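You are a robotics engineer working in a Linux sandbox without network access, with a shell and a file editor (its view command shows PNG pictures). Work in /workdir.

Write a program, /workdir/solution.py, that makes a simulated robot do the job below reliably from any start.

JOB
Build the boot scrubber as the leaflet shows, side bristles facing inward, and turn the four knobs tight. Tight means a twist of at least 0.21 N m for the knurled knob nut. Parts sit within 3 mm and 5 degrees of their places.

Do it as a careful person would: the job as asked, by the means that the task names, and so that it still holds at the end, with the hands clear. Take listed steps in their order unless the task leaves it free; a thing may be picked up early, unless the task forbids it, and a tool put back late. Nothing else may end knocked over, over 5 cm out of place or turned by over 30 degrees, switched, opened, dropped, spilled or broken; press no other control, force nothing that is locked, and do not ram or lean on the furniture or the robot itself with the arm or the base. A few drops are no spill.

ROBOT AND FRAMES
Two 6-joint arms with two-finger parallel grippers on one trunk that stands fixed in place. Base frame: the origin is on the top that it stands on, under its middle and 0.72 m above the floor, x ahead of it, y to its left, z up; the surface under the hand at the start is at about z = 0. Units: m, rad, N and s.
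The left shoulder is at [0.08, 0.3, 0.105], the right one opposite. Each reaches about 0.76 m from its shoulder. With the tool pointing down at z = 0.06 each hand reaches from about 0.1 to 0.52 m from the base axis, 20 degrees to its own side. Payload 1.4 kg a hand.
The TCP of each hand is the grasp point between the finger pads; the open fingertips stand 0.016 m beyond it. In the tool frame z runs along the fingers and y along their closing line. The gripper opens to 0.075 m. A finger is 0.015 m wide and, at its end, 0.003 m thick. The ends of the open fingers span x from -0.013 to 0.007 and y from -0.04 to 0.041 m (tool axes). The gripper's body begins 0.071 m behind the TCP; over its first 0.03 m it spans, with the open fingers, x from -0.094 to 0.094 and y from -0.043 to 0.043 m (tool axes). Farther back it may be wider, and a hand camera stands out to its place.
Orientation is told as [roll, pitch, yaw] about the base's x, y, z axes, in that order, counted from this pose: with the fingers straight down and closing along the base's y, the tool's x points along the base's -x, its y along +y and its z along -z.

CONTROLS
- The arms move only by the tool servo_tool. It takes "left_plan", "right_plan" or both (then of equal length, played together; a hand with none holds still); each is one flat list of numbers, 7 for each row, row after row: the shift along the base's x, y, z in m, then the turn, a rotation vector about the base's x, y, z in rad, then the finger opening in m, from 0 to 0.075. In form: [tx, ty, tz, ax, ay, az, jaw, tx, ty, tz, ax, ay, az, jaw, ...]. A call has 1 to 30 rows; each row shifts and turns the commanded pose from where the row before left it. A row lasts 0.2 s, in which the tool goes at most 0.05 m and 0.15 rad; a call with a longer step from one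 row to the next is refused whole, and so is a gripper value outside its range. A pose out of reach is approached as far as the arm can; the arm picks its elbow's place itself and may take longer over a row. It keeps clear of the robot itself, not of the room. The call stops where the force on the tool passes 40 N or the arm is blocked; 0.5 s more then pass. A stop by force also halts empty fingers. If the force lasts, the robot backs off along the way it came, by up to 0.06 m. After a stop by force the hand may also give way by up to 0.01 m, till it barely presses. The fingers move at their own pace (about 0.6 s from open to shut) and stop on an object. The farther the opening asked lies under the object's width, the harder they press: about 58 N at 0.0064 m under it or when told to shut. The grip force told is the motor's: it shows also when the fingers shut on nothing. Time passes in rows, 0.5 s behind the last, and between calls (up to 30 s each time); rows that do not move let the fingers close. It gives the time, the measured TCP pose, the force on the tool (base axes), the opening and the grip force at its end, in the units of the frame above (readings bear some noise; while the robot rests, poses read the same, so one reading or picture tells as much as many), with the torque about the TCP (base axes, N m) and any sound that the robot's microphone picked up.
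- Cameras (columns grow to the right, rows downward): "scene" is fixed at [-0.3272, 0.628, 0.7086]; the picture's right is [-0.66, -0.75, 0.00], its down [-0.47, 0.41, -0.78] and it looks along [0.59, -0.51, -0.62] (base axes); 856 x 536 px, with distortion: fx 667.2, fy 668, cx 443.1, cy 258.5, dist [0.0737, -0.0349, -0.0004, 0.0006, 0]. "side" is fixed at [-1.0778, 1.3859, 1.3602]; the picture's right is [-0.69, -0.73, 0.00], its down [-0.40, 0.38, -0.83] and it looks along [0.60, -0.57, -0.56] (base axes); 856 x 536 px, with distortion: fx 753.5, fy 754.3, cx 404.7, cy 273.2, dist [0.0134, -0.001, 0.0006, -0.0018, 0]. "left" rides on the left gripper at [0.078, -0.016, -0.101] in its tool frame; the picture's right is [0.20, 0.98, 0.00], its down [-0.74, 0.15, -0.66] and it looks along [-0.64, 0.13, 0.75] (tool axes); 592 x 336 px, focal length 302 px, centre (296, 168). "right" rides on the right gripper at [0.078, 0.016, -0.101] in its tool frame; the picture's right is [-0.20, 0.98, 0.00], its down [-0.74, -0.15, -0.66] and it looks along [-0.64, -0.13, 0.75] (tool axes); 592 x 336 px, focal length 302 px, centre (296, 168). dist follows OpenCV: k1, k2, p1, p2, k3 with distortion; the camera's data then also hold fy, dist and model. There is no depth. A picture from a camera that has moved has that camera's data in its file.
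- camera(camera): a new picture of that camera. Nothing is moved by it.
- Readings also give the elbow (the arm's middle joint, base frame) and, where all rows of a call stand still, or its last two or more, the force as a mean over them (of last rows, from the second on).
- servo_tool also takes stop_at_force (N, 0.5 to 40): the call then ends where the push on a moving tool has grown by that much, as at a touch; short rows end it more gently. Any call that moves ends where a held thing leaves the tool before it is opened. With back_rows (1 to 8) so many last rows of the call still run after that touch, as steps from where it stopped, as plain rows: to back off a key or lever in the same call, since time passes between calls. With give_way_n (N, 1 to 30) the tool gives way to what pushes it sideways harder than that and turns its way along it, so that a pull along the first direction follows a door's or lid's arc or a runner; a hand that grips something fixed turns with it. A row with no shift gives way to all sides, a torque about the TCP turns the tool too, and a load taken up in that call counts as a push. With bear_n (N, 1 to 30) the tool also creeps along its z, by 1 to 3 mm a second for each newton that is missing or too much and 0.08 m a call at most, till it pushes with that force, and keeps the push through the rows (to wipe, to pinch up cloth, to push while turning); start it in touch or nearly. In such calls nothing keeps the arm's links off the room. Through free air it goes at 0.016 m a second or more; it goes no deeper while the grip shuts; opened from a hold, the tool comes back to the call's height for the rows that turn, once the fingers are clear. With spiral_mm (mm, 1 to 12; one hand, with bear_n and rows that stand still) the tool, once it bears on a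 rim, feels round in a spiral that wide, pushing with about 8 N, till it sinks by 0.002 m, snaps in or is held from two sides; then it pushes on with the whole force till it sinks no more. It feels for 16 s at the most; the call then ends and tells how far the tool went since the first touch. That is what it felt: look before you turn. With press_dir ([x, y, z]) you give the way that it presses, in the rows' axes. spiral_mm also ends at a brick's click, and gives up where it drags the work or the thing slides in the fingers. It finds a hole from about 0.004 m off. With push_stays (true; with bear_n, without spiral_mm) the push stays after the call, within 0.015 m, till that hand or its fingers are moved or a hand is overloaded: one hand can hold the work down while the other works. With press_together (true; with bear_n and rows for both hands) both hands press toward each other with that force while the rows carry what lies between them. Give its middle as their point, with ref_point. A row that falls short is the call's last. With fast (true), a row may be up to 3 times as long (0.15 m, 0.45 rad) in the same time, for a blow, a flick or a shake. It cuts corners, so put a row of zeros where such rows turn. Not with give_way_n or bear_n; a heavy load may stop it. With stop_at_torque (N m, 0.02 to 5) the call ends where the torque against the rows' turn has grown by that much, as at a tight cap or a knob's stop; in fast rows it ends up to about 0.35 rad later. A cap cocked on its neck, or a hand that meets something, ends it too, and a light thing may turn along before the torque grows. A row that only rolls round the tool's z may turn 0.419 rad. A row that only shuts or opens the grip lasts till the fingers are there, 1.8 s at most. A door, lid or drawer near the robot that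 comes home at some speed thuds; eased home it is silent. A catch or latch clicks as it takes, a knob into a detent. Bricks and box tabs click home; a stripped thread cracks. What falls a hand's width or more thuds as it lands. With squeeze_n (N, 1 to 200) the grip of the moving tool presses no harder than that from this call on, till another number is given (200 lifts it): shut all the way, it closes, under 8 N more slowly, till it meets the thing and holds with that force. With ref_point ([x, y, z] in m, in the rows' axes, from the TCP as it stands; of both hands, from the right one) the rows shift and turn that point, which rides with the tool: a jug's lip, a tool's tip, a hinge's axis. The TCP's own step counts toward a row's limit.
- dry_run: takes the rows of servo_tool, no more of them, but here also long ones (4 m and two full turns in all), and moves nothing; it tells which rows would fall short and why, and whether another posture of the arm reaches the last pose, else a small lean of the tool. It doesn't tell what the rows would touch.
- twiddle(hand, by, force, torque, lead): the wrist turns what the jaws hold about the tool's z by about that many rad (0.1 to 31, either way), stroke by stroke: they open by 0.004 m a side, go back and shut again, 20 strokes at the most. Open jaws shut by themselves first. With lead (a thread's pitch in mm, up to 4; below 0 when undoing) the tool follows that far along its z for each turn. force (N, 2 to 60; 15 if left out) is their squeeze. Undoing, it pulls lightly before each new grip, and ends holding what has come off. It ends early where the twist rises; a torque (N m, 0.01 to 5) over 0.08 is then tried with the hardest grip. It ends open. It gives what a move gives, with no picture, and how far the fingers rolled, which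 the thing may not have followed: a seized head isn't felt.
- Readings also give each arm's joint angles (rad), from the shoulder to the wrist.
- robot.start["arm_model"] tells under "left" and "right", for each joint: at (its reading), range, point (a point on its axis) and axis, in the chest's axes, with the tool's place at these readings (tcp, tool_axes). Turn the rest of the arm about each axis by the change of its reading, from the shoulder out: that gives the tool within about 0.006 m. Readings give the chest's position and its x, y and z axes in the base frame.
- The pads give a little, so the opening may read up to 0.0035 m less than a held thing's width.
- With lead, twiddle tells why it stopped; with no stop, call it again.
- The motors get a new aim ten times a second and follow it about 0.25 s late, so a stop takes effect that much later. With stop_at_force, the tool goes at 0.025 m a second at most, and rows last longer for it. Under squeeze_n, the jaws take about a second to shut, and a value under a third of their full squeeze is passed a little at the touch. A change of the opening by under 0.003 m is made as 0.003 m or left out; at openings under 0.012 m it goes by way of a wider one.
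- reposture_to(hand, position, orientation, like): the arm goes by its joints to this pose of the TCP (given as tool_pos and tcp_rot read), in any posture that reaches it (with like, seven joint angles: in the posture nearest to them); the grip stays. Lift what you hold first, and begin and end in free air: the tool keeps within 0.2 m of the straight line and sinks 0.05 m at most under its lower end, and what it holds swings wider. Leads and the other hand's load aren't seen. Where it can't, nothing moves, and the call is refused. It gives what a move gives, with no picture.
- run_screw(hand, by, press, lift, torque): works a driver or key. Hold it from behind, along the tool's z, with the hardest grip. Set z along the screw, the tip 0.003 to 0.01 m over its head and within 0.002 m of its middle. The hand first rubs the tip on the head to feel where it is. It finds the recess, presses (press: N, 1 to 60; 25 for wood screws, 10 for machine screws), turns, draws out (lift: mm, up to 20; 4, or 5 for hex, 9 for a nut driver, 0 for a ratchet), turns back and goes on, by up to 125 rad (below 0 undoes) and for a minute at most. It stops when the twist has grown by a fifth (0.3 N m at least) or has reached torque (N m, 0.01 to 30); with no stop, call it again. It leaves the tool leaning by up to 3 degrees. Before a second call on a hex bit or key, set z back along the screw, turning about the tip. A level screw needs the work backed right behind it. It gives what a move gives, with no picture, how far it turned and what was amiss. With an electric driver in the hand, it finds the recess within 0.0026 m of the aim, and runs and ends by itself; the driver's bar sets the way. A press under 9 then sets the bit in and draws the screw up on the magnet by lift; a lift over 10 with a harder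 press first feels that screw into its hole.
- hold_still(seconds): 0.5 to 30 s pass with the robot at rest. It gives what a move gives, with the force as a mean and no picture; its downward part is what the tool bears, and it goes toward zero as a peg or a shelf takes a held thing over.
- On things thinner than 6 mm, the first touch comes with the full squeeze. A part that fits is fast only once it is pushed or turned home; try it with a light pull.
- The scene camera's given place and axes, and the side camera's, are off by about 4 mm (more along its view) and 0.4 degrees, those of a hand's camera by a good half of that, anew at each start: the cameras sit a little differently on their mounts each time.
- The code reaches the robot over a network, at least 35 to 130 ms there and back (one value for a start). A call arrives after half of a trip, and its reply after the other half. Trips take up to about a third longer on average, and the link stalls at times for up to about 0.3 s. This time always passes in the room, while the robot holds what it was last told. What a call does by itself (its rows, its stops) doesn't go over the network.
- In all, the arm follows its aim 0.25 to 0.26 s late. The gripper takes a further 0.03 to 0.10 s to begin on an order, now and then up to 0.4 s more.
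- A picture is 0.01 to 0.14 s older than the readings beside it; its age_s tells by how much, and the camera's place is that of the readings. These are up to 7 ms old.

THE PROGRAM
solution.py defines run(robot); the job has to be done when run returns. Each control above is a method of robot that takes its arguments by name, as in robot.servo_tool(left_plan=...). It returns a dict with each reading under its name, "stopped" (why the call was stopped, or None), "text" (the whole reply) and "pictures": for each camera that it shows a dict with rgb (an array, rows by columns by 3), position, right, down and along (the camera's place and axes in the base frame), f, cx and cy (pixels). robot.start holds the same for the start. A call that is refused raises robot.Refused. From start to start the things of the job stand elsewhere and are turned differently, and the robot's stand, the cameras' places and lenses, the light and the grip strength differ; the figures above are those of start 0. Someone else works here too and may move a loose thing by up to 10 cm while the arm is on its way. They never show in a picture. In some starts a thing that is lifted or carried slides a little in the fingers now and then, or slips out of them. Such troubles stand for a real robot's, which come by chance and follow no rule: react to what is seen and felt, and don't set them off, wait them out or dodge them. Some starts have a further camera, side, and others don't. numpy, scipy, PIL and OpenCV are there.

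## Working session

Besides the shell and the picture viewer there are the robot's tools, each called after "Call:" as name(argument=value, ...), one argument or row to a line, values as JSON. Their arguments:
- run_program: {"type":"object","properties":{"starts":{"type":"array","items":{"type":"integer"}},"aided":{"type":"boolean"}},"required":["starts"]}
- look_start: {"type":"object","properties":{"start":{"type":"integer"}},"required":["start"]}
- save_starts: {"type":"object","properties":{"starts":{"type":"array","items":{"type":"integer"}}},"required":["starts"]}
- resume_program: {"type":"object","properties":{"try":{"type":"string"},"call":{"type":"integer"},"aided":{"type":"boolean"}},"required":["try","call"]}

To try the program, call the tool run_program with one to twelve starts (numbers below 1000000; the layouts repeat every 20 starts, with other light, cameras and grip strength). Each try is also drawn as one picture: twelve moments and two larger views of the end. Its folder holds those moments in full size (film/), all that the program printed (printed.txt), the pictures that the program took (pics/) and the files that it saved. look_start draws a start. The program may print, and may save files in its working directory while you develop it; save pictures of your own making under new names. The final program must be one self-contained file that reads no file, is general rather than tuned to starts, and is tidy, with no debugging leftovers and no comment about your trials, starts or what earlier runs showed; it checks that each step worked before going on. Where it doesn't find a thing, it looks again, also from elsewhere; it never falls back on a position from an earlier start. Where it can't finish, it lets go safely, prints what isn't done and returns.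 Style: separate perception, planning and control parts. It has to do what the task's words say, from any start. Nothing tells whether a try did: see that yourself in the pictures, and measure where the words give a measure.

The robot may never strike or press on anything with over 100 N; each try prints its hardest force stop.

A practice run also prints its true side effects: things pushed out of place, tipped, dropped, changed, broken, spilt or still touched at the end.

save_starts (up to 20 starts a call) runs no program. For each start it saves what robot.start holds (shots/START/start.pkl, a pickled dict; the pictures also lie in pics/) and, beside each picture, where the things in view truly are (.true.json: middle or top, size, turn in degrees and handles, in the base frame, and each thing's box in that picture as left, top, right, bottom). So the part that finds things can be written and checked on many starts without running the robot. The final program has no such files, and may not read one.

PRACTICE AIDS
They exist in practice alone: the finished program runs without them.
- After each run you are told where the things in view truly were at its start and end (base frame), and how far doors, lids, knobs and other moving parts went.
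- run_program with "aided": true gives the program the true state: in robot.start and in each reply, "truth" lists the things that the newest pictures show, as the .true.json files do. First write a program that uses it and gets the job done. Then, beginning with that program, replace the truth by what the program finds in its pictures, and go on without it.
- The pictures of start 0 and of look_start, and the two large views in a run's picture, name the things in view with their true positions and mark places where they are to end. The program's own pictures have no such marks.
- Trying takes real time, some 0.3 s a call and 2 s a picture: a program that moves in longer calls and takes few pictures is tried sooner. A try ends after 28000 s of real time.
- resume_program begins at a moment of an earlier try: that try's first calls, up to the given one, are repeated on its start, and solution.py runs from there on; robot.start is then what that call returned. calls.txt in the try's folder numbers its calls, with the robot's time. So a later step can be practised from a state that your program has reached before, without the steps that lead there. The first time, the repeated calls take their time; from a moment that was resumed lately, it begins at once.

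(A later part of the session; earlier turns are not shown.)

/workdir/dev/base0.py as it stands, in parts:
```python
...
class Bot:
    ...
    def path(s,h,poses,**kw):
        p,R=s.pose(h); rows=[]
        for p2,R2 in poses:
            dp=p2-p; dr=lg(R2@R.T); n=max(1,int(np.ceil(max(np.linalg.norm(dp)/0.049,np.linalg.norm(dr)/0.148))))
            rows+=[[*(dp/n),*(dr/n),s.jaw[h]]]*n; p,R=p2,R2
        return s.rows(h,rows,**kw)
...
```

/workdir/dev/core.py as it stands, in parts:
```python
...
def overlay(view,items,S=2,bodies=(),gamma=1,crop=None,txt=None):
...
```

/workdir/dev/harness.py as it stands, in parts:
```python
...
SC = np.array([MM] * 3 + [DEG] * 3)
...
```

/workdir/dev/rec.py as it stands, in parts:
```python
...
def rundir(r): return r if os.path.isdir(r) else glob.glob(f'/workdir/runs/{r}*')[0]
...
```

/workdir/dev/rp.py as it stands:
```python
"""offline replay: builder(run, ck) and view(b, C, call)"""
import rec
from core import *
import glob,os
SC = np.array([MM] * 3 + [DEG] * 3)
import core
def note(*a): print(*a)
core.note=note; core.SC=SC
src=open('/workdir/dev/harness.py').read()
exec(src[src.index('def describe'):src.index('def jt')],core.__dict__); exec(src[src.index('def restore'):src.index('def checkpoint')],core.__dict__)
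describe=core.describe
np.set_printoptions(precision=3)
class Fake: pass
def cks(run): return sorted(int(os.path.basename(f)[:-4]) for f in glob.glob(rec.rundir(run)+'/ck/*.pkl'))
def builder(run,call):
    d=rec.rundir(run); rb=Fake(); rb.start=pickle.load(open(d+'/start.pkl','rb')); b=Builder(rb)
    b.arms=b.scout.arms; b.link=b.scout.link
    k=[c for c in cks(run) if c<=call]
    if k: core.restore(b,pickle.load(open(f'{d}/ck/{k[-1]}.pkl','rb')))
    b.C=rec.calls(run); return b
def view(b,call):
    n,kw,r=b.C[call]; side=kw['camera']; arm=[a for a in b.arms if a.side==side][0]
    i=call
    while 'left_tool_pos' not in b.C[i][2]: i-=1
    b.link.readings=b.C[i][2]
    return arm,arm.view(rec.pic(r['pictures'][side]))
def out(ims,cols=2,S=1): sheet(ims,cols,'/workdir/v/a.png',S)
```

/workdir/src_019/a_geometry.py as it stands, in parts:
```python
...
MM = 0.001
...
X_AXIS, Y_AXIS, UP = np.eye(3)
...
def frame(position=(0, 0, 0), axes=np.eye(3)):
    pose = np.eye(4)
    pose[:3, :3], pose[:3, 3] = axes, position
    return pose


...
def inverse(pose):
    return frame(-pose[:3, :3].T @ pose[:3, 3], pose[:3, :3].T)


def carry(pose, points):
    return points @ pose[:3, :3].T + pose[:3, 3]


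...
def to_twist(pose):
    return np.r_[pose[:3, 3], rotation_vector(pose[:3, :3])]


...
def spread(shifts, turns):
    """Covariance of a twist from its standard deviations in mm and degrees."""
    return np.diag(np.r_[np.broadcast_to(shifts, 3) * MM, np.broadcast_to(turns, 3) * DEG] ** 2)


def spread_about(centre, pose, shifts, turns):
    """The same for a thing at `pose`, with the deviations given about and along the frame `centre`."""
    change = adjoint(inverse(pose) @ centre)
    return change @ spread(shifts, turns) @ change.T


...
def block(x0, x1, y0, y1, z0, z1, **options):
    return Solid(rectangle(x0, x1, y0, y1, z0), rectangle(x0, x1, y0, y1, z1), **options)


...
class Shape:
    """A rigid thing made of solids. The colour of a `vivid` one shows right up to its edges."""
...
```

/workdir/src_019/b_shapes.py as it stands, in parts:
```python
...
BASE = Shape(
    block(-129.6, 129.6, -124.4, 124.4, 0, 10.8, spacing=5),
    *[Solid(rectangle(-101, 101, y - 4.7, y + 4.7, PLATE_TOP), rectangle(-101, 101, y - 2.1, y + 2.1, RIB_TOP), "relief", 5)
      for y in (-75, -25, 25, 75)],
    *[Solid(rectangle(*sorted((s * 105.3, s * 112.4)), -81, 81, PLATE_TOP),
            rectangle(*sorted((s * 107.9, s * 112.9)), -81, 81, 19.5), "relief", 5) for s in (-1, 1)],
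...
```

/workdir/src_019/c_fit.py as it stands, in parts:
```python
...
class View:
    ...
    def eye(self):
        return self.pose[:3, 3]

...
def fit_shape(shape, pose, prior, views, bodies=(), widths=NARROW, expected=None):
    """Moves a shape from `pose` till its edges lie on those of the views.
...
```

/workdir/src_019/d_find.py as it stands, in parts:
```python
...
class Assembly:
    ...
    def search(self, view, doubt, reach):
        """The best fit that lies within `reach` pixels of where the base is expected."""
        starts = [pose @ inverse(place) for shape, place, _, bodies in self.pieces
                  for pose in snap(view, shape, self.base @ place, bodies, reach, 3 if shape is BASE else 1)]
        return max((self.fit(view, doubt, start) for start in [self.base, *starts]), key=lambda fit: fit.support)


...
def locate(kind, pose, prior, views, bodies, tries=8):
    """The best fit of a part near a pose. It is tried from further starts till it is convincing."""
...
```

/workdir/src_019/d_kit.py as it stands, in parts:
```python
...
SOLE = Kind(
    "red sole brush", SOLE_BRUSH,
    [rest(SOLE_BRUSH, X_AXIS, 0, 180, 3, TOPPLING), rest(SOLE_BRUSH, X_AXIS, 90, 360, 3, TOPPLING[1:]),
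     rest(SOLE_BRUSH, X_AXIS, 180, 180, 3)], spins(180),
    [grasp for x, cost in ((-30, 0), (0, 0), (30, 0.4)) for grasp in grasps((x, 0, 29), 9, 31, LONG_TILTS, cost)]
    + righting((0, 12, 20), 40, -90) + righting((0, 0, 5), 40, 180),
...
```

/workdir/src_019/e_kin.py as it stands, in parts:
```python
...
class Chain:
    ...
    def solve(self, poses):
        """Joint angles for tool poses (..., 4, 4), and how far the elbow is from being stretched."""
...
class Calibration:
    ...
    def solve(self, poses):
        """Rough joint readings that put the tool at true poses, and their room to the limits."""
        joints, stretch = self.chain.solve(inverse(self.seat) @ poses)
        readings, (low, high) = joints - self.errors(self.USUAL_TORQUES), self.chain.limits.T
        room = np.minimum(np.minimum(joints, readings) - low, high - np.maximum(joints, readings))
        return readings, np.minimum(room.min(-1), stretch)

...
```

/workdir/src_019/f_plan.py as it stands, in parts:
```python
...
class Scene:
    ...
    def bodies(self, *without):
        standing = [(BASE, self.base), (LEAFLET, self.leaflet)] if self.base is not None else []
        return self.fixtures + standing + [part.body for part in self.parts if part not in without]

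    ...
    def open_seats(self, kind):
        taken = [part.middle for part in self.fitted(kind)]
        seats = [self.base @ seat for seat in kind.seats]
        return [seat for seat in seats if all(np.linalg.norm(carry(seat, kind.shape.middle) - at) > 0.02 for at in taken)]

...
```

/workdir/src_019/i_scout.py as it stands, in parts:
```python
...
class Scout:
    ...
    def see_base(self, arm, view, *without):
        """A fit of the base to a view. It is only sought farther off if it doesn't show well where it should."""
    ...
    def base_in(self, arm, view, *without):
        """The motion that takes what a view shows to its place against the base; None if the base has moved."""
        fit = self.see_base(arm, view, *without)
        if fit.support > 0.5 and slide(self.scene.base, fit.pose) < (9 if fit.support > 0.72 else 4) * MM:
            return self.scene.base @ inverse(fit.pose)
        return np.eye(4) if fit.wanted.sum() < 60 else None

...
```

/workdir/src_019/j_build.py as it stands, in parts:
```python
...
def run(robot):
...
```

View /workdir/v/a.png

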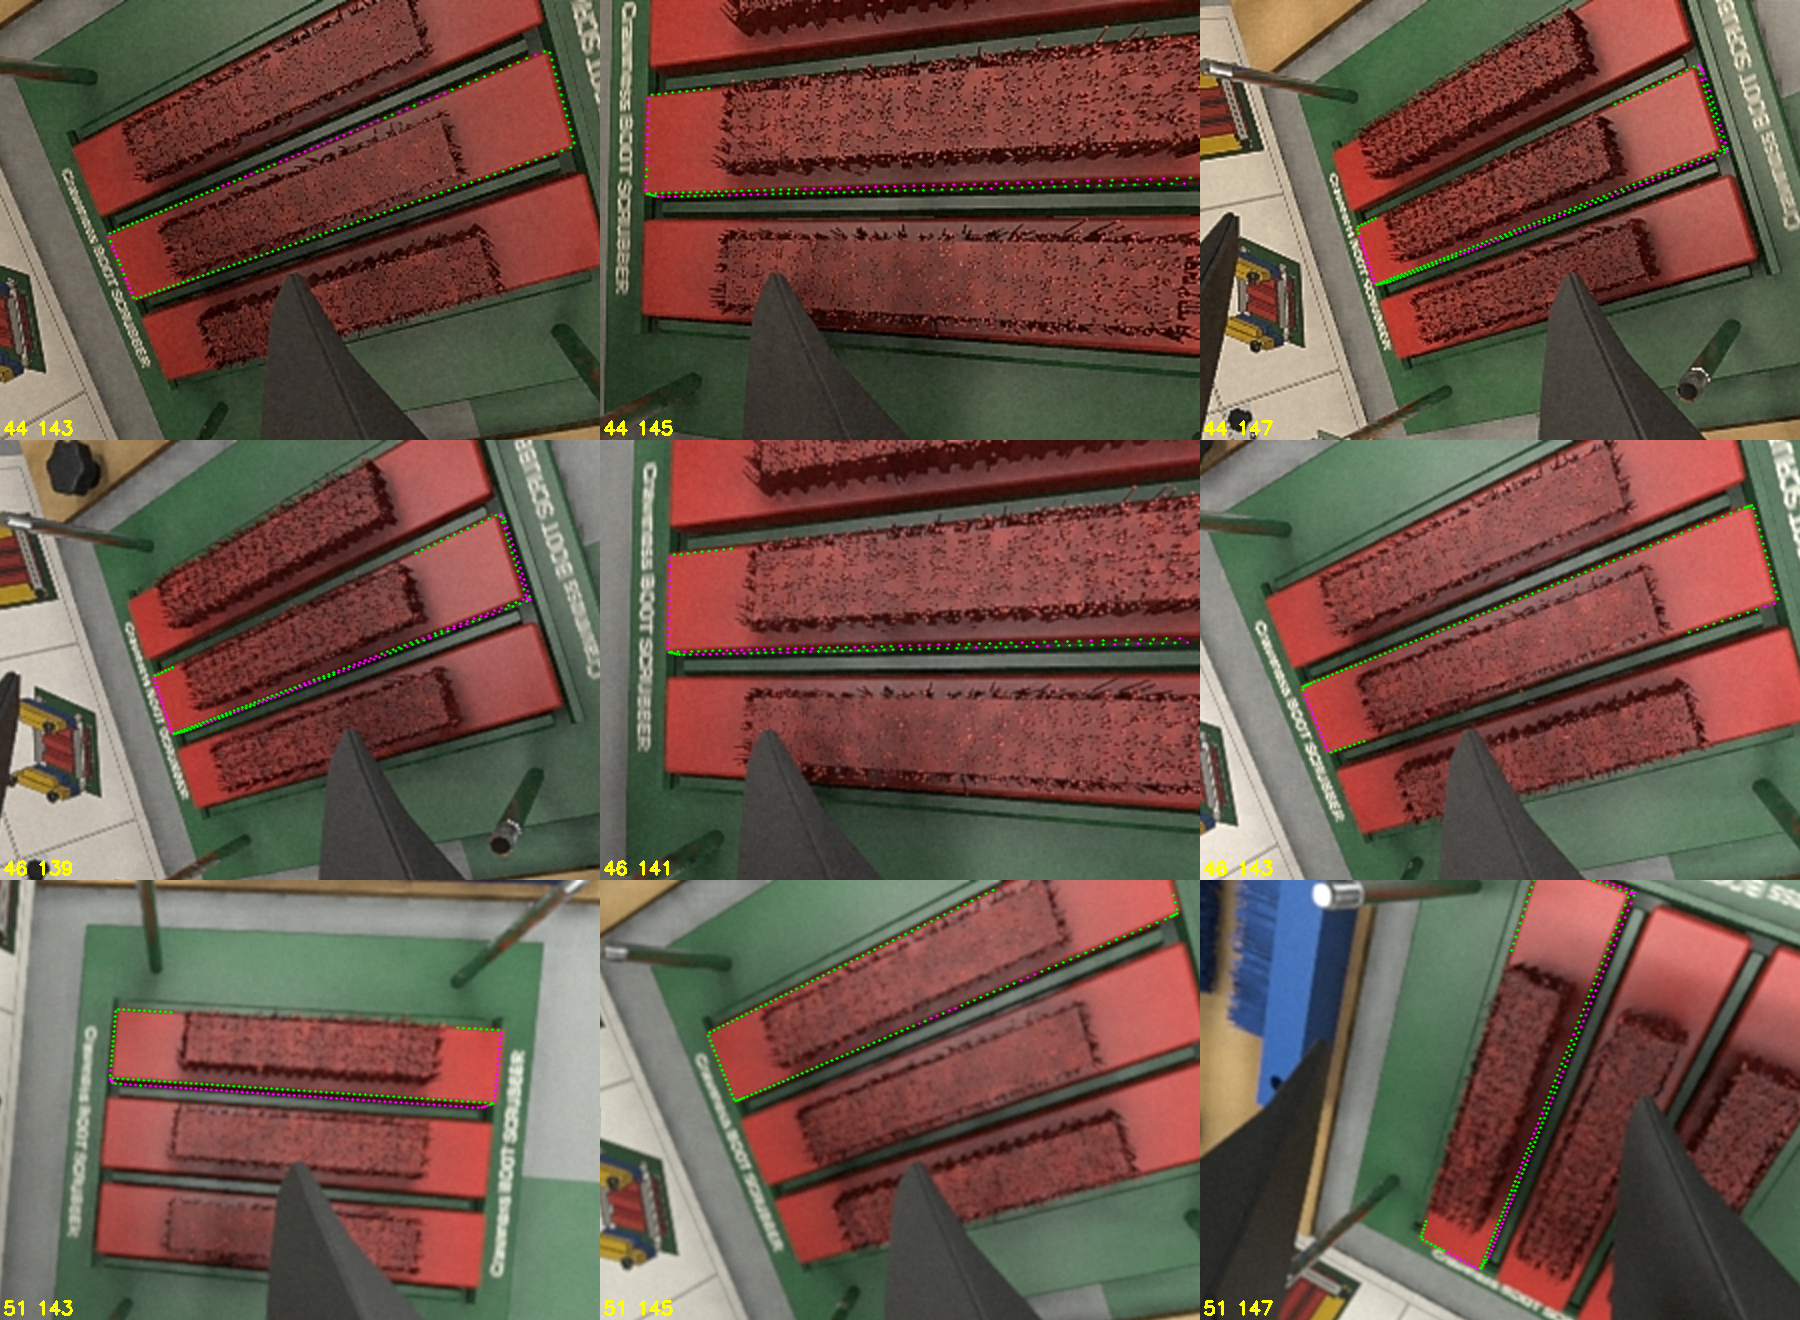

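```bash
cd /workdir/dev; cat > t47.py <<'EOF'
from rp import *
import re,sys
from multiprocessing import Pool
core.note=lambda *a:None
SLAB=Shape(block(-125,125,-120,120,0,20,spacing=50))
def groups(run,name):
    G=[];to=None
    for l in open(rec.rundir(run)+'/notes.txt'):
        if '] TO True' in l: to=np.array(re.search(r'True \[(.*?)\]',l).group(1).split(),float)*MM
        if 'VERIFY '+name in l:
            n=int(l[1:5]); k=int(l.split(name)[1].split()[0])
            if k==1: G.append([to,[],'ok'])
            G[-1][1].append(n)
        if 'SETBACK the '+name in l and ('down on' in l or 'show on' in l): G[-1][2]='BAD'
    return G
def work(run):
    o=[]
    for to,calls,res in groups(run,'red sole brush'):
        b=builder(run,calls[0]-1); sc=b.scene
        seat=min([sc.base@s for s in SOLE.seats],key=lambda s:np.linalg.norm(s[:3,3]-to))
        sc.parts=[p for p in sc.parts if p.fitted or np.abs(p.middle-seat[:3,3])[1]>0.15]
        V=[];line=[]
        for c in calls:
            arm,v=view(b,c); corr=b.scout.base_in(arm,v)
            if corr is None: continue
            v.pose=corr@v.pose; V.append(v)
            prior=spread_about(frame(carry(seat,SOLE.shape.middle)),seat,(1.5,1.5,4),(3,2,1))
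            fit=locate(SOLE,seat,prior,V,sc.bodies()+[(SLAB,sc.base)])
            marks=SOLE.shape.box[SOLE.shape.box[:,2]==0]+[0,0,.0148]
            misses=np.linalg.norm(carry(fit.pose,marks)-carry(seat,marks),axis=1)
            levers=np.c_[np.tile(UP,(4,1)),np.cross(marks,UP)]
            doubts=np.sqrt(np.diag(levers@np.linalg.solve(fit.information+np.linalg.inv(prior),levers.T)))
            line.append(f'{fit.support:.2f}:{misses.max()/MM:.1f}+{doubts.max()/MM:.1f}')
        o.append(f'{run[2:3]}/{run[-2:]} {calls[0]} {res} '+' '.join(line))
    return o
if __name__=='__main__':
    runs=sorted(os.path.basename(r) for r in glob.glob('/workdir/runs/01[89]_*'))
    with Pool(4) as p:
        for o in p.imap(work,runs): print(' | '.join(o),flush=True)
EOF
nproc; OMP_NUM_THREADS=1 python t47.py
```

```text
2
8/20 110 ok 0.82:3.6+2.1 0.83:2.1+0.9 | 8/20 130 ok 0.72:7.8+3.5 0.84:4.9+0.7 0.78:3.7+0.5 | 8/20 177 BAD 0.88:5.4+4.0 0.90:2.7+0.7 0.79:4.3+0.7 0.80:3.0+0.7 0.81:3.3+0.5 | 8/20 207 ok 0.90:1.4+2.3
8/21 96 ok 0.80:3.5+2.4 0.82:2.9+1.2 | 8/21 119 ok 0.97:1.1+3.5 0.84:2.3+0.8 | 8/21 140 ok 0.93:4.1+1.9 0.89:3.7+0.5
8/22 112 ok 0.89:3.8+1.9 0.73:5.2+0.5 | 8/22 132 ok 0.95:1.3+3.7 0.93:1.0+0.7 | 8/22 152 ok 0.95:3.0+1.7
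8/23 100 ok 0.94:2.5+1.8 0.83:4.9+0.4 | 8/23 139 ok 0.93:4.0+1.7 0.86:3.4+1.0 | 8/23 166 ok 0.94:1.6+3.2 0.79:3.3+0.6
8/24 93 ok 0.83:3.9+2.3 0.83:3.2+1.3 | 8/24 122 ok 0.92:2.5+2.3 | 8/24 146 BAD 0.89:5.0+2.0 0.90:4.4+0.8 0.87:4.4+0.5 0.87:4.6+0.5 0.88:4.4+0.5 | 8/24 179 ok 0.87:4.9+2.0 0.88:4.3+0.7
8/25 110 ok 0.89:2.4+1.9 0.80:3.2+1.3 | 8/25 130 ok 0.95:2.6+2.4 0.88:2.4+0.6 | 8/25 157 ok 0.95:1.9+3.8 0.87:4.4+2.0 0.85:3.8+0.9
8/26 92 ok 0.81:2.8+2.2 | 8/26 110 ok 0.80:6.3+4.1 0.77:3.4+2.2 0.76:2.9+0.8 | 8/26 138 ok 0.75:4.6+2.1 0.76:2.5+0.8
8/28 94 ok 0.78:2.9+2.3 | 8/28 115 BAD 0.57:6.7+4.3 0.89:9.7+0.7 0.85:9.7+0.6 0.83:9.8+0.5 0.86:9.6+0.4 | 8/28 146 ok 0.91:1.9+2.4 | 8/28 171 ok 0.93:6.3+3.6 0.79:4.3+1.3 0.75:3.4+0.7
8/30 90 ok 0.80:3.2+2.0 0.82:2.8+0.8 | 8/30 112 ok 0.93:1.8+3.1 0.91:1.6+0.9 0.91:2.3+0.6 | 8/30 134 ok 0.95:3.1+1.8 0.88:3.0+1.6
8/32 105 ok 0.82:2.8+2.3 0.86:2.2+0.6 | 8/32 125 ok 0.79:6.2+3.2 0.78:4.2+0.9 0.79:2.3+0.5 | 8/32 148 ok 0.91:6.0+4.1 0.79:2.6+1.4 0.84:2.9+0.5
8/35 97 ok 0.80:2.2+2.4 | 8/35 115 ok 0.78:6.7+3.3 0.80:4.6+0.7 0.78:4.3+0.5 0.76:3.7+0.5 0.78:3.2+0.4 | 8/35 159 ok 0.93:2.5+3.7 0.72:3.7+0.9
8/36 95 ok 0.94:2.3+1.4 | 8/36 131 BAD 0.86:10.1+1.9 0.76:15.3+0.7 0.81:11.2+0.5 0.81:11.5+0.5 0.80:11.5+0.4 | 8/36 160 ok 0.73:4.8+2.7 0.88:2.5+0.7 | 8/36 181 ok 0.84:9.3+2.5 0.70:8.7+0.9
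9/41 94 ok 0.90:2.1+2.3 0.89:2.3+0.8 | 9/41 117 ok 0.77:5.3+2.8 0.76:4.3+0.9 | 9/41 138 ok 0.98:2.3+4.1 0.92:3.8+1.8 0.83:3.2+0.9
9/44 98 ok 0.92:2.2+2.1 0.91:1.6+0.7 | 9/44 118 ok 0.78:4.0+3.0 0.85:5.5+0.7 0.81:3.3+0.7 | 9/44 141 BAD 0.94:5.5+3.3 0.76:7.3+1.0 0.74:14.1+0.9 0.75:13.6+0.8 0.74:13.9+0.7 | 9/44 290 ok 0.92:2.1+5.1 0.85:3.8+1.9 0.80:4.8+0.6
9/46 94 ok 0.92:2.8+2.0 0.92:2.2+0.5 | 9/46 116 ok 0.82:5.8+3.1 0.80:3.9+0.9 | 9/46 137 BAD 0.98:2.5+3.6 0.88:2.7+1.1 0.87:2.7+0.9 0.87:3.4+0.9 0.86:2.6+0.8 | 9/46 371 ok 0.99:1.7+3.7 0.89:4.9+1.0 0.75:2.4+0.8
9/47 90 BAD 0.83:10.8+2.1 0.93:11.9+0.4 0.93:12.1+0.4 0.93:12.1+0.3 0.93:12.2+0.3 | 9/47 118 ok 0.95:2.3+1.9 | 9/47 137 ok 0.91:6.5+3.4 0.88:5.7+1.1 0.80:2.3+0.8 | 9/47 160 BAD 0.85:6.6+3.3 0.82:4.1+0.9 0.82:3.6+0.9 0.83:3.7+0.6 0.82:3.7+0.7 | 9/47 190 ok 0.86:1.7+5.3 0.93:2.9+1.1 0.93:2.3+0.4
9/48 102 ok 0.94:3.0+1.9 | 9/48 121 ok 0.93:6.5+3.4 0.91:4.7+1.0 0.78:2.5+0.8 | 9/48 147 ok 0.81:2.4+4.6 0.83:3.3+0.9 0.81:2.0+0.9
9/49 108 ok 0.96:1.3+2.2 | 9/49 129 ok 0.81:4.3+3.0 0.79:4.4+0.7 0.79:3.2+0.7 | 9/49 157 ok 0.92:6.2+3.8 0.82:2.5+1.5
9/51 95 ok 0.97:2.6+2.0 0.95:2.2+0.4 | 9/51 118 ok 0.94:1.9+3.6 0.92:3.3+1.4 0.85:2.2+0.8 | 9/51 141 BAD 0.85:6.2+3.3 0.80:3.8+0.9 0.83:3.5+0.8 0.80:2.0+1.0 0.80:2.9+0.7 | 9/51 231 BAD 0.90:5.6+3.3 0.86:4.3+0.9 0.86:2.9+0.8 0.82:4.7+0.6 0.83:4.6+0.6 | 9/51 264 ok 0.79:2.0+3.3 0.81:2.0+0.5
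9/52 96 ok 0.94:2.7+2.0 0.91:2.0+0.5 | 9/52 116 ok 0.83:4.2+3.0 0.72:4.6+0.8 0.80:2.3+0.7 | 9/52 138 ok 0.98:2.8+3.4 0.91:2.8+1.1 0.75:2.3+0.8
9/53 120 ok 0.88:1.4+2.3 | 9/53 143 ok 0.94:3.1+3.4 0.88:2.8+0.5 0.88:2.7+0.5 | 9/53 169 ok 0.86:4.3+3.0 0.83:3.9+0.8 0.82:2.8+0.7
9/54 135 ok 0.93:1.9+1.9 | 9/54 154 ok 0.98:1.8+3.5 | 9/54 172 ok 0.87:2.7+3.2 0.88:3.5+1.1 0.87:2.5+0.9
9/55 92 ok 0.90:1.7+2.3 0.80:2.5+0.7 | 9/55 115 ok 0.88:4.7+2.9 0.81:4.6+0.7 0.80:3.8+0.6 | 9/55 143 ok 0.97:1.7+3.4
9/57 99 ok 0.94:2.4+1.9 | 9/57 117 ok 0.89:6.9+2.7 0.80:4.0+0.8 | 9/57 144 ok 0.94:1.4+3.7 0.88:5.4+1.0 0.85:1.5+0.7
```

```bash
cd /workdir/dev; cat > t48.py <<'EOF'
from t47 import *
ims=[]
run='019_start44'; calls=(141,143,145,147)
b=builder(run,140); sc=b.scene; seat=sc.open_seats(SOLE)[0]; sc.parts=[p for p in sc.parts if p.fitted]
B=sc.bodies()+[(SLAB,sc.base)]; V=[]
for c in calls:
    arm,v=view(b,c); f=b.scout.see_base(arm,v); print(c,round(f.support,2),round(f.amount),(to_twist(inverse(sc.base)@f.pose)/SC).round(1), (np.sqrt(np.diag(np.linalg.inv(f.information+np.eye(6))))/SC).round(2))
    v.pose=b.scout.base_in(arm,v)@v.pose; V.append(v)
    ims.append(overlay(v,[(SOLE.shape,seat),(BASE,sc.base)],2,sc.bodies()[:-2][:-2]+[p.body for p in sc.parts],crop=(60,0,540,300),txt=c))
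for sub in ([0,1],[0,1,2],[0,1,2,3]):
    f=fit_shape(SOLE.shape,seat,spread((1.5,1.5,4),(3,2,1)),[V[i] for i in sub],B); print(sub,round(f.support,2),(to_twist(inverse(seat)@f.pose)/SC).round(1))
    f=fit_shape(SOLE.shape,seat,spread((1.5,1.5,.1),(.1,.1,1)),[V[i] for i in sub],B); print(sub,round(f.support,2),(to_twist(inverse(seat)@f.pose)/SC).round(1))
out(ims,2)
EOF
python t48.py
```

```text
141 0.78 546 [-0.8 -0.6 -0.5  0.1  0.1 -0. ] [0.1  0.07 0.26 0.1  0.09 0.04]
143 0.84 598 [-0.4 -1.  -0.3  0.  -0.  -0.2] [0.07 0.06 0.18 0.09 0.06 0.04]
145 0.85 377 [-1.1 -0.8  0.   0.1  0.  -0.1] [0.19 0.05 0.24 0.15 0.14 0.05]
147 0.79 545 [-1.6 -1.  -0.2  0.1  0.1 -0.2] [0.1  0.07 0.27 0.1  0.1  0.04]
[0, 1] 0.81 [ 0.2  0.2  0.3  1.7 -1.4  0.3]
[0, 1] 0.75 [ 0.3 -0.1  0.   0.  -0.   0.3]
[0, 1, 2] 0.83 [ 1.  -0.2  2.3  0.5  1.4  0.2]
[0, 1, 2] 0.77 [ 0.6 -0.4  0.1  0.  -0.   0.4]
[0, 1, 2, 3] 0.84 [ 1.1 -0.2  2.4  0.1  1.5  0.2]
[0, 1, 2, 3] 0.76 [ 1.5 -0.4  0.   0.   0.   0.4]
```

View /workdir/v/a.png

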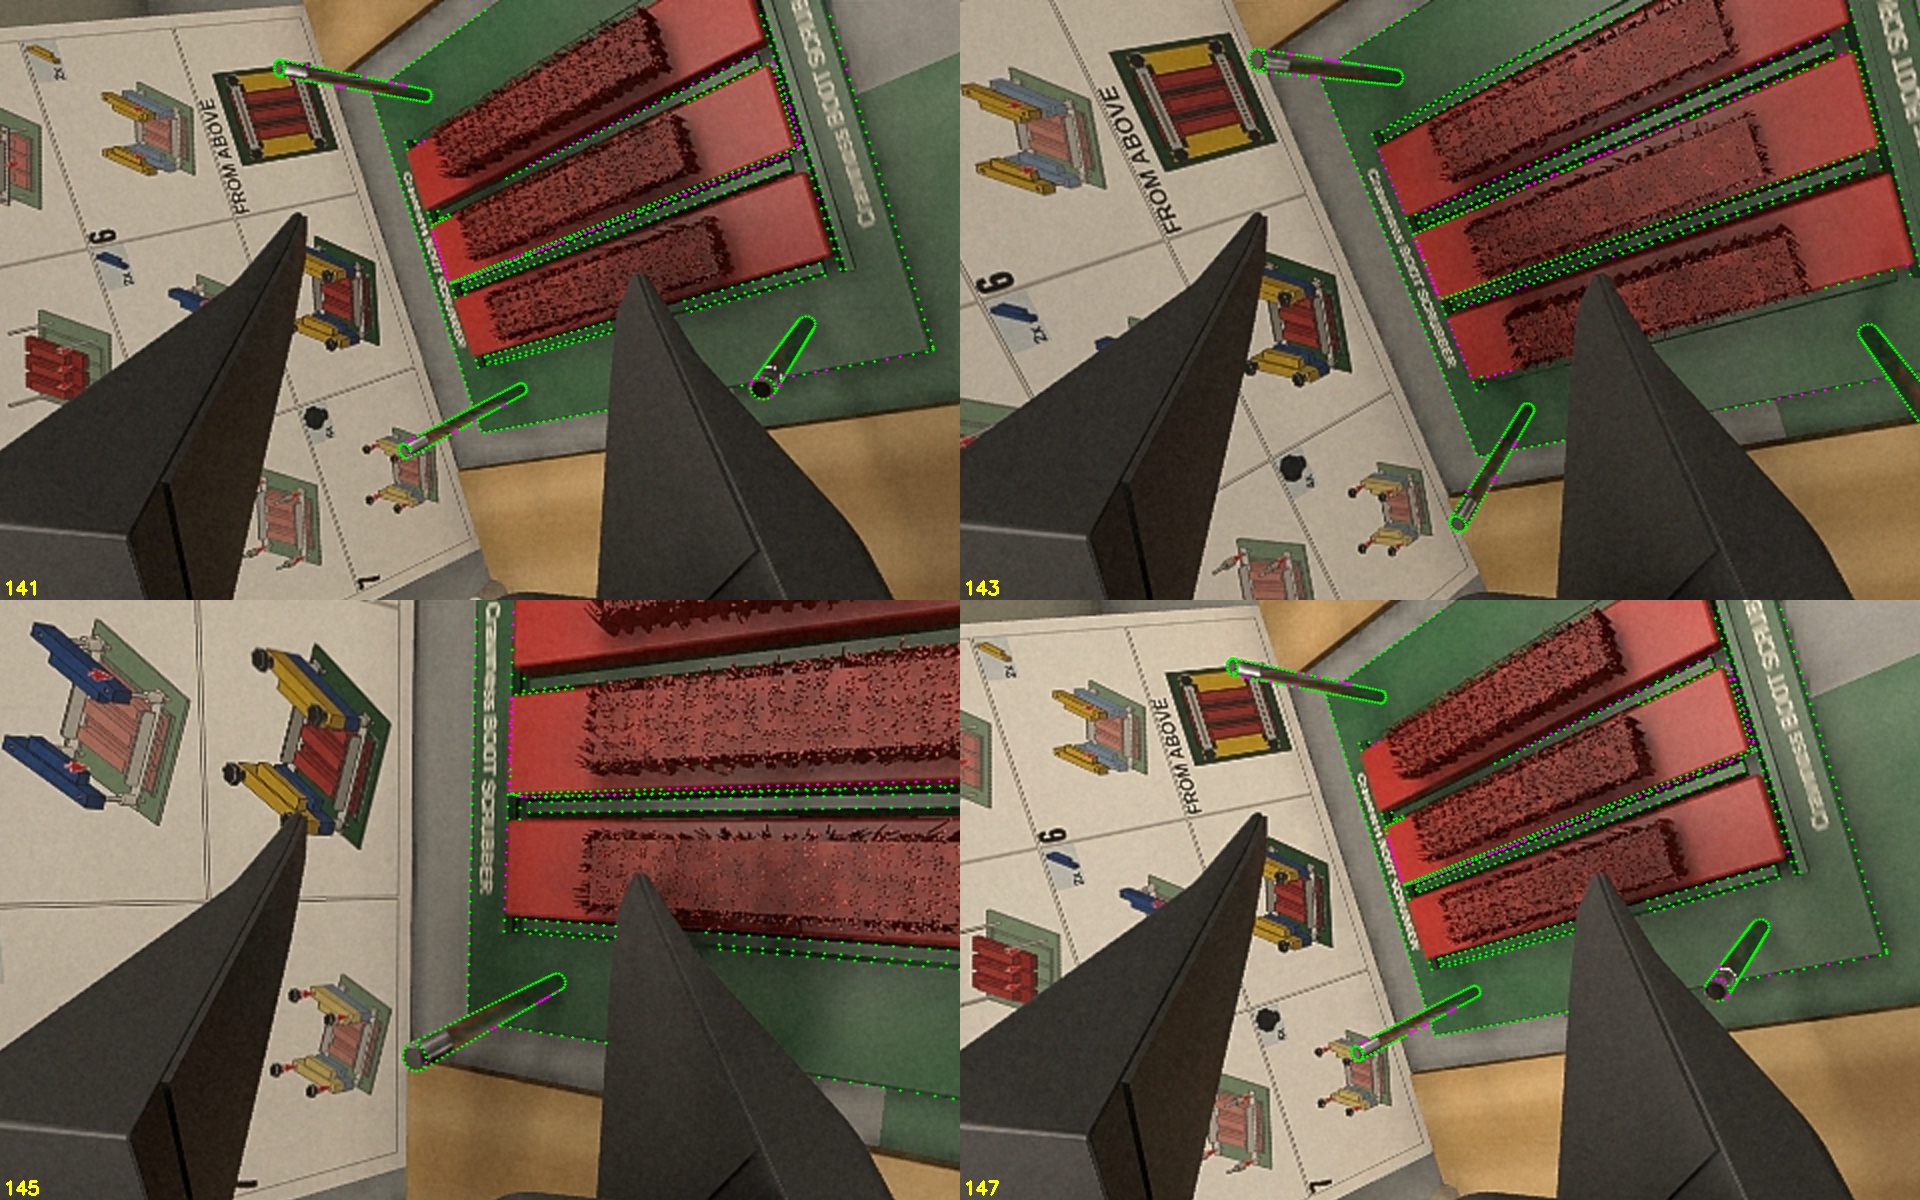

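```bash
cd /workdir/dev; cat > t49.py <<'EOF'
from t47 import *
def work(run):
    o=[]
    for to,calls,res in groups(run,'red sole brush'):
        b=builder(run,calls[0]-1); sc=b.scene
        seat=min([sc.base@s for s in SOLE.seats],key=lambda s:np.linalg.norm(s[:3,3]-to))
        sc.parts=[p for p in sc.parts if p.fitted or np.abs(p.middle-seat[:3,3])[1]>0.15]
        V=[];line=[]; B=sc.bodies()+[(SLAB,sc.base)]
        for c in calls[:3]:
            arm,v=view(b,c); corr=b.scout.base_in(arm,v)
            if corr is None: continue
            v.pose=corr@v.pose; V.append(v)
            centre=frame(carry(seat,SOLE.shape.middle))
            f0=fit_shape(SOLE.shape,seat,spread_about(centre,seat,(1,.7,.3),(.4,.1,.4)),V,B)
            fit=locate(SOLE,seat,spread_about(centre,seat,(1.5,1.5,4),(3,2,1)),V,B)
            line.append(f'{100*f0.support:.0f}/{100*fit.support:.0f}')
        o.append(f'{run[2:3]}/{run[-2:]} {"" if res=="ok" else res+str(calls[0])} '+' '.join(line))
    return o
if __name__=='__main__':
    runs=sorted(os.path.basename(r) for r in glob.glob('/workdir/runs/01[89]_*'))
    with Pool(2) as p:
        for o in p.imap(work,runs): print(' | '.join(o),flush=True)
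EOF
OMP_NUM_THREADS=1 python t49.py
```

```text
8/20  70/82 82/83 | 8/20  75/72 73/84 70/78 | 8/20 BAD177 94/88 81/90 76/79 | 8/20  91/90
8/21  72/80 78/82 | 8/21  97/97 82/84 | 8/21  82/93 80/89
8/22  82/89 81/73 | 8/22  93/95 93/93 | 8/22  85/95
8/23  84/94 85/83 | 8/23  80/93 81/86 | 8/23  94/94 69/79
8/24  79/83 79/83 | 8/24  93/92 | 8/24 BAD146 83/89 83/90 83/87 | 8/24  78/87 77/88
8/25  85/89 75/80 | 8/25  88/95 81/88 | 8/25  91/95 77/87 72/85
8/26  78/81 | 8/26  69/80 77/77 77/76 | 8/26  72/75 76/76
8/28  78/78 | 8/28 BAD115 57/57 69/89 64/85 | 8/28  89/91 | 8/28  76/93 72/79 75/75
8/30  75/80 76/82 | 8/30  93/93 89/91 87/91 | 8/30  91/95 77/88
8/32  76/82 82/86 | 8/32  71/79 70/78 74/79 | 8/32  91/91 75/79 79/84
8/35  74/80 | 8/35  72/78 76/80 76/78 | 8/35  96/93 71/72
8/36  86/94 | 8/36 BAD131 59/86 58/76 62/81 | 8/36  87/73 83/88 | 8/36  65/84 74/70
9/41  88/90 86/89 | 9/41  80/77 70/76 | 9/41  87/98 81/92 79/83
9/44  87/92 78/91 | 9/44  76/78 70/85 74/81 | 9/44 BAD141 79/94 77/76 78/74 | 9/44  91/92 79/85 62/80
9/46  86/92 84/92 | 9/46  66/82 73/80 | 9/46 BAD137 87/98 81/88 80/87 | 9/46  92/99 75/89 78/75
9/47 BAD90 24/83 30/93 34/93 | 9/47  90/95 | 9/47  76/91 81/88 80/80 | 9/47 BAD160 81/85 78/82 79/82 | 9/47  85/86 80/93 76/93
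9/48  88/94 | 9/48  83/93 81/91 80/78 | 9/48  81/81 81/83 80/81
9/49  94/96 | 9/49  78/81 64/79 72/79 | 9/49  81/92 80/82
9/51  90/97 90/95 | 9/51  91/94 84/92 82/85 | 9/51 BAD141 78/85 75/80 78/83 | 9/51 BAD231 72/90 82/86 82/86 | 9/51  69/79 81/81
9/52  89/94 86/91 | 9/52  78/83 73/72 71/80 | 9/52  88/98 85/91 82/75
9/53  84/88 | 9/53  90/94 69/88 75/88 | 9/53  82/86 80/83 78/82
9/54  89/93 | 9/54  91/98 | 9/54  86/87 85/88 84/87
9/55  88/90 74/80 | 9/55  83/88 65/81 72/80 | 9/55  93/97
9/57  87/94 | 9/57  76/89 79/80 | 9/57  90/94 81/88 82/85
```

```bash
cd /workdir; f(){ awk -v a=$2 -v b=$3 '{n=substr($0,2,4)+0} n>=a && n<=b' runs/019_start$1/notes.txt | grep -v -E "checkpoint|   base$4" | sed -E 's/^\[ *([0-9]+) +[0-9.]+ +[0-9]+\]/\1/; s/ +/ /g' | cut -c1-135; }; for s in 46 51 53; do echo == $s; grep -E "find.*blue|confirm blue|no way" runs/019_start$s/notes.txt | sed -E 's/^\[ *([0-9]+) +[0-9.]+ +[0-9]+\]/\1/; s/ +/ /g' | cut -c1-110 | head -9; done; echo; f 46 717 807 "|travel|load|confirm"; for s in 51 54 48; do echo == $s; grep -n -E "SETBACK" runs/019_start$s/notes.txt | cut -c1-120; done
```

```text
== 46
76 find 0.49 blue side brush [ 275.8 -121.8 25.7] yaw -180 tilt 0
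76 find 0.4 blue side brush [ 276.8 -230.7 27.1] yaw -179 tilt 3
546 confirm blue side brush 0.9 0.87 130 [ 0.8 0.2 -0.3] [-0.2 -0.6 -0.3]
548 confirm blue side brush 0.88 0.87 135 [ 1.1 0.4 -0. ] [-0. -0.2 0. ]
567 SETBACK no way was found to take a blue side brush to its seat
602 find 0.52 blue side brush [ 276.4 -202.2 25.2] yaw 0 tilt 1
604 confirm blue side brush 0.92 0.87 93 [1.1 0.9 1.2] [-0.1 -0.4 0.1]
606 confirm blue side brush 0.94 0.93 131 [ 0.6 -0.7 -0.4] [ 0.1 -0.1 -0.1]
629 find 0.49 blue side brush [ 278.5 -163. 25. ] yaw 1 tilt 3
== 51
77 find 0.47 blue side brush [ 278. -122.8 24.5] yaw -180 tilt 7
77 find 0.41 blue side brush [ 278.1 -234.1 25.2] yaw -180 tilt 3
423 confirm blue side brush 0.9 0.81 87 [ 1.9 -0.2 -0.8] [-4.4 -0.5 -0.4]
425 confirm blue side brush 0.91 0.9 111 [0.9 0.2 1. ] [-0.1 -0.1 0.1]
447 SETBACK no way was found to take a blue side brush to its seat
482 find 0.49 blue side brush [ 278. -205.6 23.8] yaw 0 tilt 1
484 confirm blue side brush 0.91 0.87 92 [1.1 0.6 2.1] [-0.2 -0.4 0.1]
486 confirm blue side brush 0.91 0.89 122 [ 0.3 -0.2 -0.3] [ 0.1 -0.2 -0. ]
== 53
101 find 0.42 blue side brush [ 278.1 -121. 26.5] yaw -179 tilt 0
101 find 0.36 blue side brush [ 279.2 -230.2 26.6] yaw -179 tilt 4
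370 confirm blue side brush 0.9 0.89 130 [1.1 0.3 0.7] [-0.1 -0.6 -0.1]
372 confirm blue side brush 0.89 0.88 132 [0.6 0.3 0.1] [-0.1 -0.1 -0. ]
398 SETBACK no way was found to take a blue side brush to its seat
433 find 0.47 blue side brush [ 279.1 -201.6 25.5] yaw 1 tilt 2
435 confirm blue side brush 0.91 0.8 92 [0.8 0.8 1.3] [-0.1 -0.3 0.1]
437 confirm blue side brush 0.86 0.83 123 [ 0.5 -0.3 -0.5] [ 0.1 -0.3 -0. ]

717 TO True [320.6 -39.4 86.5] 0.3
722 line [[0.1, 0.1, -0.2], [0.1, 0.6, 0.0]] [-0.1 -0.1 0.2]
724 peck yellow side brush [0. 0.] seen [11.4 11.1] at [-0. 0.4] tool z 144.4
725 lower 1 [ -9. 0.1 -19.1 -1.9 -1.9 0.7] 21.1 [-0.2 0.4 9.2]
725 JAM yellow side brush 22 (0, 0)
727 lower -2 [ -9.3 0.7 -20.6 -1.7 -2.2 0.6] 22.5 [ 0.8 0.5 12.1]
727 JAM yellow side brush 21 (3, 0)
729 lower -2 [-5.1 -0.1 -8.1 -0.5 -1. 0.2] 9.4 [-0.5 1.5 2.7]
731 rise right 8.000000000000007
734 VERIFY yellow side brush 1 0.97 146 [-0.8 1.5 5.7] [8.1 3.8] [2.5 0.7]
737 VERIFY yellow side brush 2 0.91 348 [-1.2 1.2 6.5] [11.3 2.6] [0.3 0.3]
739 VERIFY yellow side brush 3 0.9 550 [-0.4 1.1 6.3] [10.8 2.2] [0.2 0.2]
742 VERIFY yellow side brush 4 0.85 653 [-0.4 1.2 6.3] [10.8 2.2] [0.2 0.2]
745 VERIFY yellow side brush 5 0.86 863 [-0.5 1. 6.5] [11.1 2.2] [0.2 0.2]
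745 SETBACK the yellow side brush isn't down on its seat
747 PICK right yellow side brush [321. -24.4 109. ] yaw 0 tilt 3 grasp 11 cost 1.1 0.3
752 down [-0.7 -0.8 0.9 -0.1 -0. 0.3]
753 shut 51.49999999999999 52.0
755 TO True [320.6 -39.4 86.5] 0.3
759 line [[0.8, 0.2, 0.4], [0.8, -0.1, 0.9]] [ 0. -0.2 -0.1]
761 peck yellow side brush [0. 0.] seen [11.6 11.3] at [-0.2 0.2] tool z 144.8
762 lower 0 [ -9. -0.3 -23. -2.2 -2.2 0.7] 24.7 [ 0.5 1.5 12.9]
762 JAM yellow side brush 25 (0, 0)
764 lower 4 [ -7.1 -0.1 -17.4 -1.7 -2.2 0.7] 18.8 [0.6 1.2 6.3]
764 JAM yellow side brush 22 (3, 0)
766 lower 2 [-3.8 -0.7 -5.1 -0.4 -0.8 0.3] 6.2 [0.2 0.4 2.1]
767 lower -2 [-4.3 -0.9 -6.7 -0.7 -1. 0.4] 7.8 [-0.7 0.5 2.5]
769 rise right 12.00000000000001
772 VERIFY yellow side brush 1 0.97 150 [-0.8 1. 4.9] [6.9 3.2] [2.3 0.7]
775 VERIFY yellow side brush 2 0.9 346 [-1.2 0.7 5.8] [10.4 2. ] [0.3 0.3]
777 VERIFY yellow side brush 3 0.89 543 [-0.4 0.5 5.7] [9.9 1.6] [0.3 0.2]
780 VERIFY yellow side brush 4 0.86 657 [-0.4 0.8 5.5] [9.6 1.6] [0.2 0.2]
783 VERIFY yellow side brush 5 0.87 864 [-0.5 0.5 5.7] [10.1 1.6] [0.2 0.2]
783 SETBACK the yellow side brush isn't down on its seat
785 PICK right yellow side brush [320.9 -24.9 108.2] yaw 0 tilt 3 grasp 17 cost 1.7 0.2
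790 down [-0.8 0.2 0.3 0.4 -0.1 0.4]
791 shut 51.7 52.0
793 TO True [320.6 -39.4 86.5] 0.5
793 rise right 16.000000000000014
798 line [[-0.2, -0.5, -0.3], [-0.2, -0.2, -0.5]] [-0.2 0.1 0.1]
800 peck yellow side brush [0. 0.] seen [10.4 10.8] at [-0.2 0.4] tool z 146.0
801 lower 1 [-0.2 0.5 -1.3 0. 0. 0.1] 1.3 [ 1.8 1.5 -0.2]
802 lower -2 [-0.3 0.8 -1.5 -0.1 -0. -0.1] 1.6 [2.3 1.2 0.5]
804 rise right 12.00000000000001
807 VERIFY yellow side brush 1 0.95 140 [-0.2 0.6 -0.1] [1. 0.8] [2.1 0.8]
807 PICK right knob [ 413.2 -255.6 21.6] yaw -9 tilt 0 grasp 6 cost 0.2 0.1
== 51
163:[ 149  281.7   66] SETBACK the red sole brush isn't down on its seat
172:[ 156  292.9   67] SETBACK not where it was seen: red sole brush
241:[ 239  443.6  114] SETBACK the red sole brush isn't down on its seat
479:[ 447  709.1  137] SETBACK no way was found to take a blue side brush to its seat
746:[ 864 1493.1  182] SETBACK the left arm was stopped: out of reach
== 54
435:[ 394  670.2  107] SETBACK the yellow side brush can't be brought anywhere as it is held
== 48
351:[ 317  526.2   95] SETBACK not where it was seen: blue side brush
731:[ 769 1198.1  130] SETBACK the knob doesn't go on
```

```bash
cd /workdir; python - <<'EOF'
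import glob,re,collections
L=collections.defaultdict(list)
for f in sorted(glob.glob('runs/01[89]_*/notes.txt')):
    kind=None
    for l in open(f):
        if 'peck' in l: kind=l.split('peck ')[1].split()[0]
        m=re.search(r'lower (-?\d+) \[.*?\] (-?[\d.]+) ',l)
        if m:
            g,lag=int(m.group(1)),float(m.group(2))
            L[kind,'last' if g<0 else 'mid'].append(lag)
import numpy as np
for k,v in sorted(L.items()): print(k,len(v),np.histogram(v,[-9,1,2,3,4,5,6,8,11,15,99])[0])
EOF
f(){ awk -v a=$2 -v b=$3 '{n=substr($0,2,4)+0} n>=a && n<=b' runs/019_start$1/notes.txt | grep -v -E "checkpoint|   base$4" | sed -E 's/^\[ *([0-9]+) +[0-9.]+ +[0-9]+\]/\1/; s/ +/ /g' | cut -c1-135; }; f 54 384 410; echo; f 48 690 800 "|load|travel|line|confirm"; echo; f 51 855 868
```

```text
('blue', 'last') 40 [ 0  7 12 12  7  1  1  0  0  0]
('blue', 'mid') 98 [21 25 20 12  3  3  0  0  0 14]
('scraper', 'last') 46 [ 9 13 12  5  6  1  0  0  0  0]
('scraper', 'mid') 100 [36 19 21  9  3  1  0  2  0  9]
('sleeve', 'last') 88 [14 20 14 14  8  6  9  1  2  0]
('sleeve', 'mid') 237 [39 31 34 23 29 21 11  1  0 48]
('yellow', 'last') 45 [ 2 20  8  4  4  1  2  1  0  3]
('yellow', 'mid') 49 [18 14  5  1  0  0  1  0  0 10]
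385 VERIFY blue side brush 1 0.92 110 [-0. 0. 0.] [0.3 0.3] [2. 0.5]
385 travel left [276.8 406.2 260.3] 22
386 PICK right yellow side brush [ 254.6 -367. 26. ] yaw -0 tilt 0 grasp 3 cost 2.1 0.9
386 travel right [ 253.1 -367. 106.8] 11
388 confirm yellow side brush 0.88 0.86 89 [0.7 1.4 1.4] [-0.3 -0.1 0.2]
388 confirm yellow side brush 0.93 0.81 87 [0.9 1. 1. ] [-0.1 -0.3 0.3]
390 confirm yellow side brush 0.88 0.87 99 [ 0.3 -0.8 -0.4] [-0. -0. -0.]
390 confirm yellow side brush 0.97 0.71 80 [0.8 0.6 0.8] [-0.2 -0.4 0.1]
391 down [-0.9 -0.3 -0.3 -0.3 0.1 -0.1]
392 shut 51.49999999999999 52.0
394 load yellow side brush 2.0 0.84 99 [-1.2 0.2 0.7 0.1 -0.4 0.1]
394 SETBACK the yellow side brush can't be brought anywhere as it is held
395 travel right [120.3 -81.9 87.8] 30
400 set down 9.1 [ 0.8 -0.4 1.5]
403 confirm yellow side brush 0.76 0.52 50 [-6.9 -0.4 -1.8] [-0. -0.2 0.1]
403 travel right [338.9 28.5 268.5] 22
405 travel right [ 320.6 -113.5 207.4] 7
407 travel right [135.4 -93.8 139.2] 35
409 travel right [ 175.9 -110.9 180.6] 5

694 peck knob [-0.3 0.8] seen [-0.3] at [-0.8 2.4] tool z 152.4
705 peck knob [1.1 0.1] seen [-0.5] at [0.9 1.1] tool z 152.5
716 peck knob [-0.8 -0.7] seen [-0.2] at [-1.6 0.8] tool z 152.5
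727 peck knob [ 0.1 -0.3] seen [-0.3] at [0.1 1.4] tool z 152.3
739 peck knob [ 1.1 -2.5] seen [-0.2] at [ 0.2 -0.3] tool z 152.3
747 peck knob [-0.8 1.9] seen [-0.5] at [-1.1 4.7] tool z 152.6
758 peck knob [ 1.5 -3.7] seen [-0.6] at [ 2.7 -2.9] tool z 152.7
767 peck knob [-1.2 2.9] seen [-0.2] at [-0.8 5.2] tool z 152.5
769 SETBACK the knob doesn't go on
770 rise right 12.00000000000001
775 set down 2.3 [-0.6 0.6 -0.6]
781 PICK left knob [ 241.3 -211.9 23.4] yaw 90 tilt 0 grasp 7 cost 1.8 0.6
786 down [ 1.9 -1. 0.9 -0.1 0. 0.4]
787 shut 31.7 32.0
789 TO True [233.1 155.8 128.4] 0.6
798 peck knob [0. 0.] seen [0.2] at [ 0.9 -0.3] tool z 150.7

860 turn 7 None 80 twist 0.07 off [ 1.3 -1.1 0.4] [-2.5 -0.1 -0.2] 
862 PICK left knob [ 443.5 -132.3 22.2] yaw -0 tilt 0 grasp 8 cost 3.8 2.6
862 rise left 12.00000000000001
863 travel left [ 438.5 -132.3 74.4] 21
864 SETBACK the left arm was stopped: out of reach
864 travel left [338. 49.9 215.7] 11
866 travel left [283.3 406.6 267. ] 18
867 PICK right knob [ 443.5 -132.3 22.2] yaw -0 tilt 0 grasp 6 cost 4.7 0.4
867 travel right [ 440.5 -132.3 105.8] 13
```

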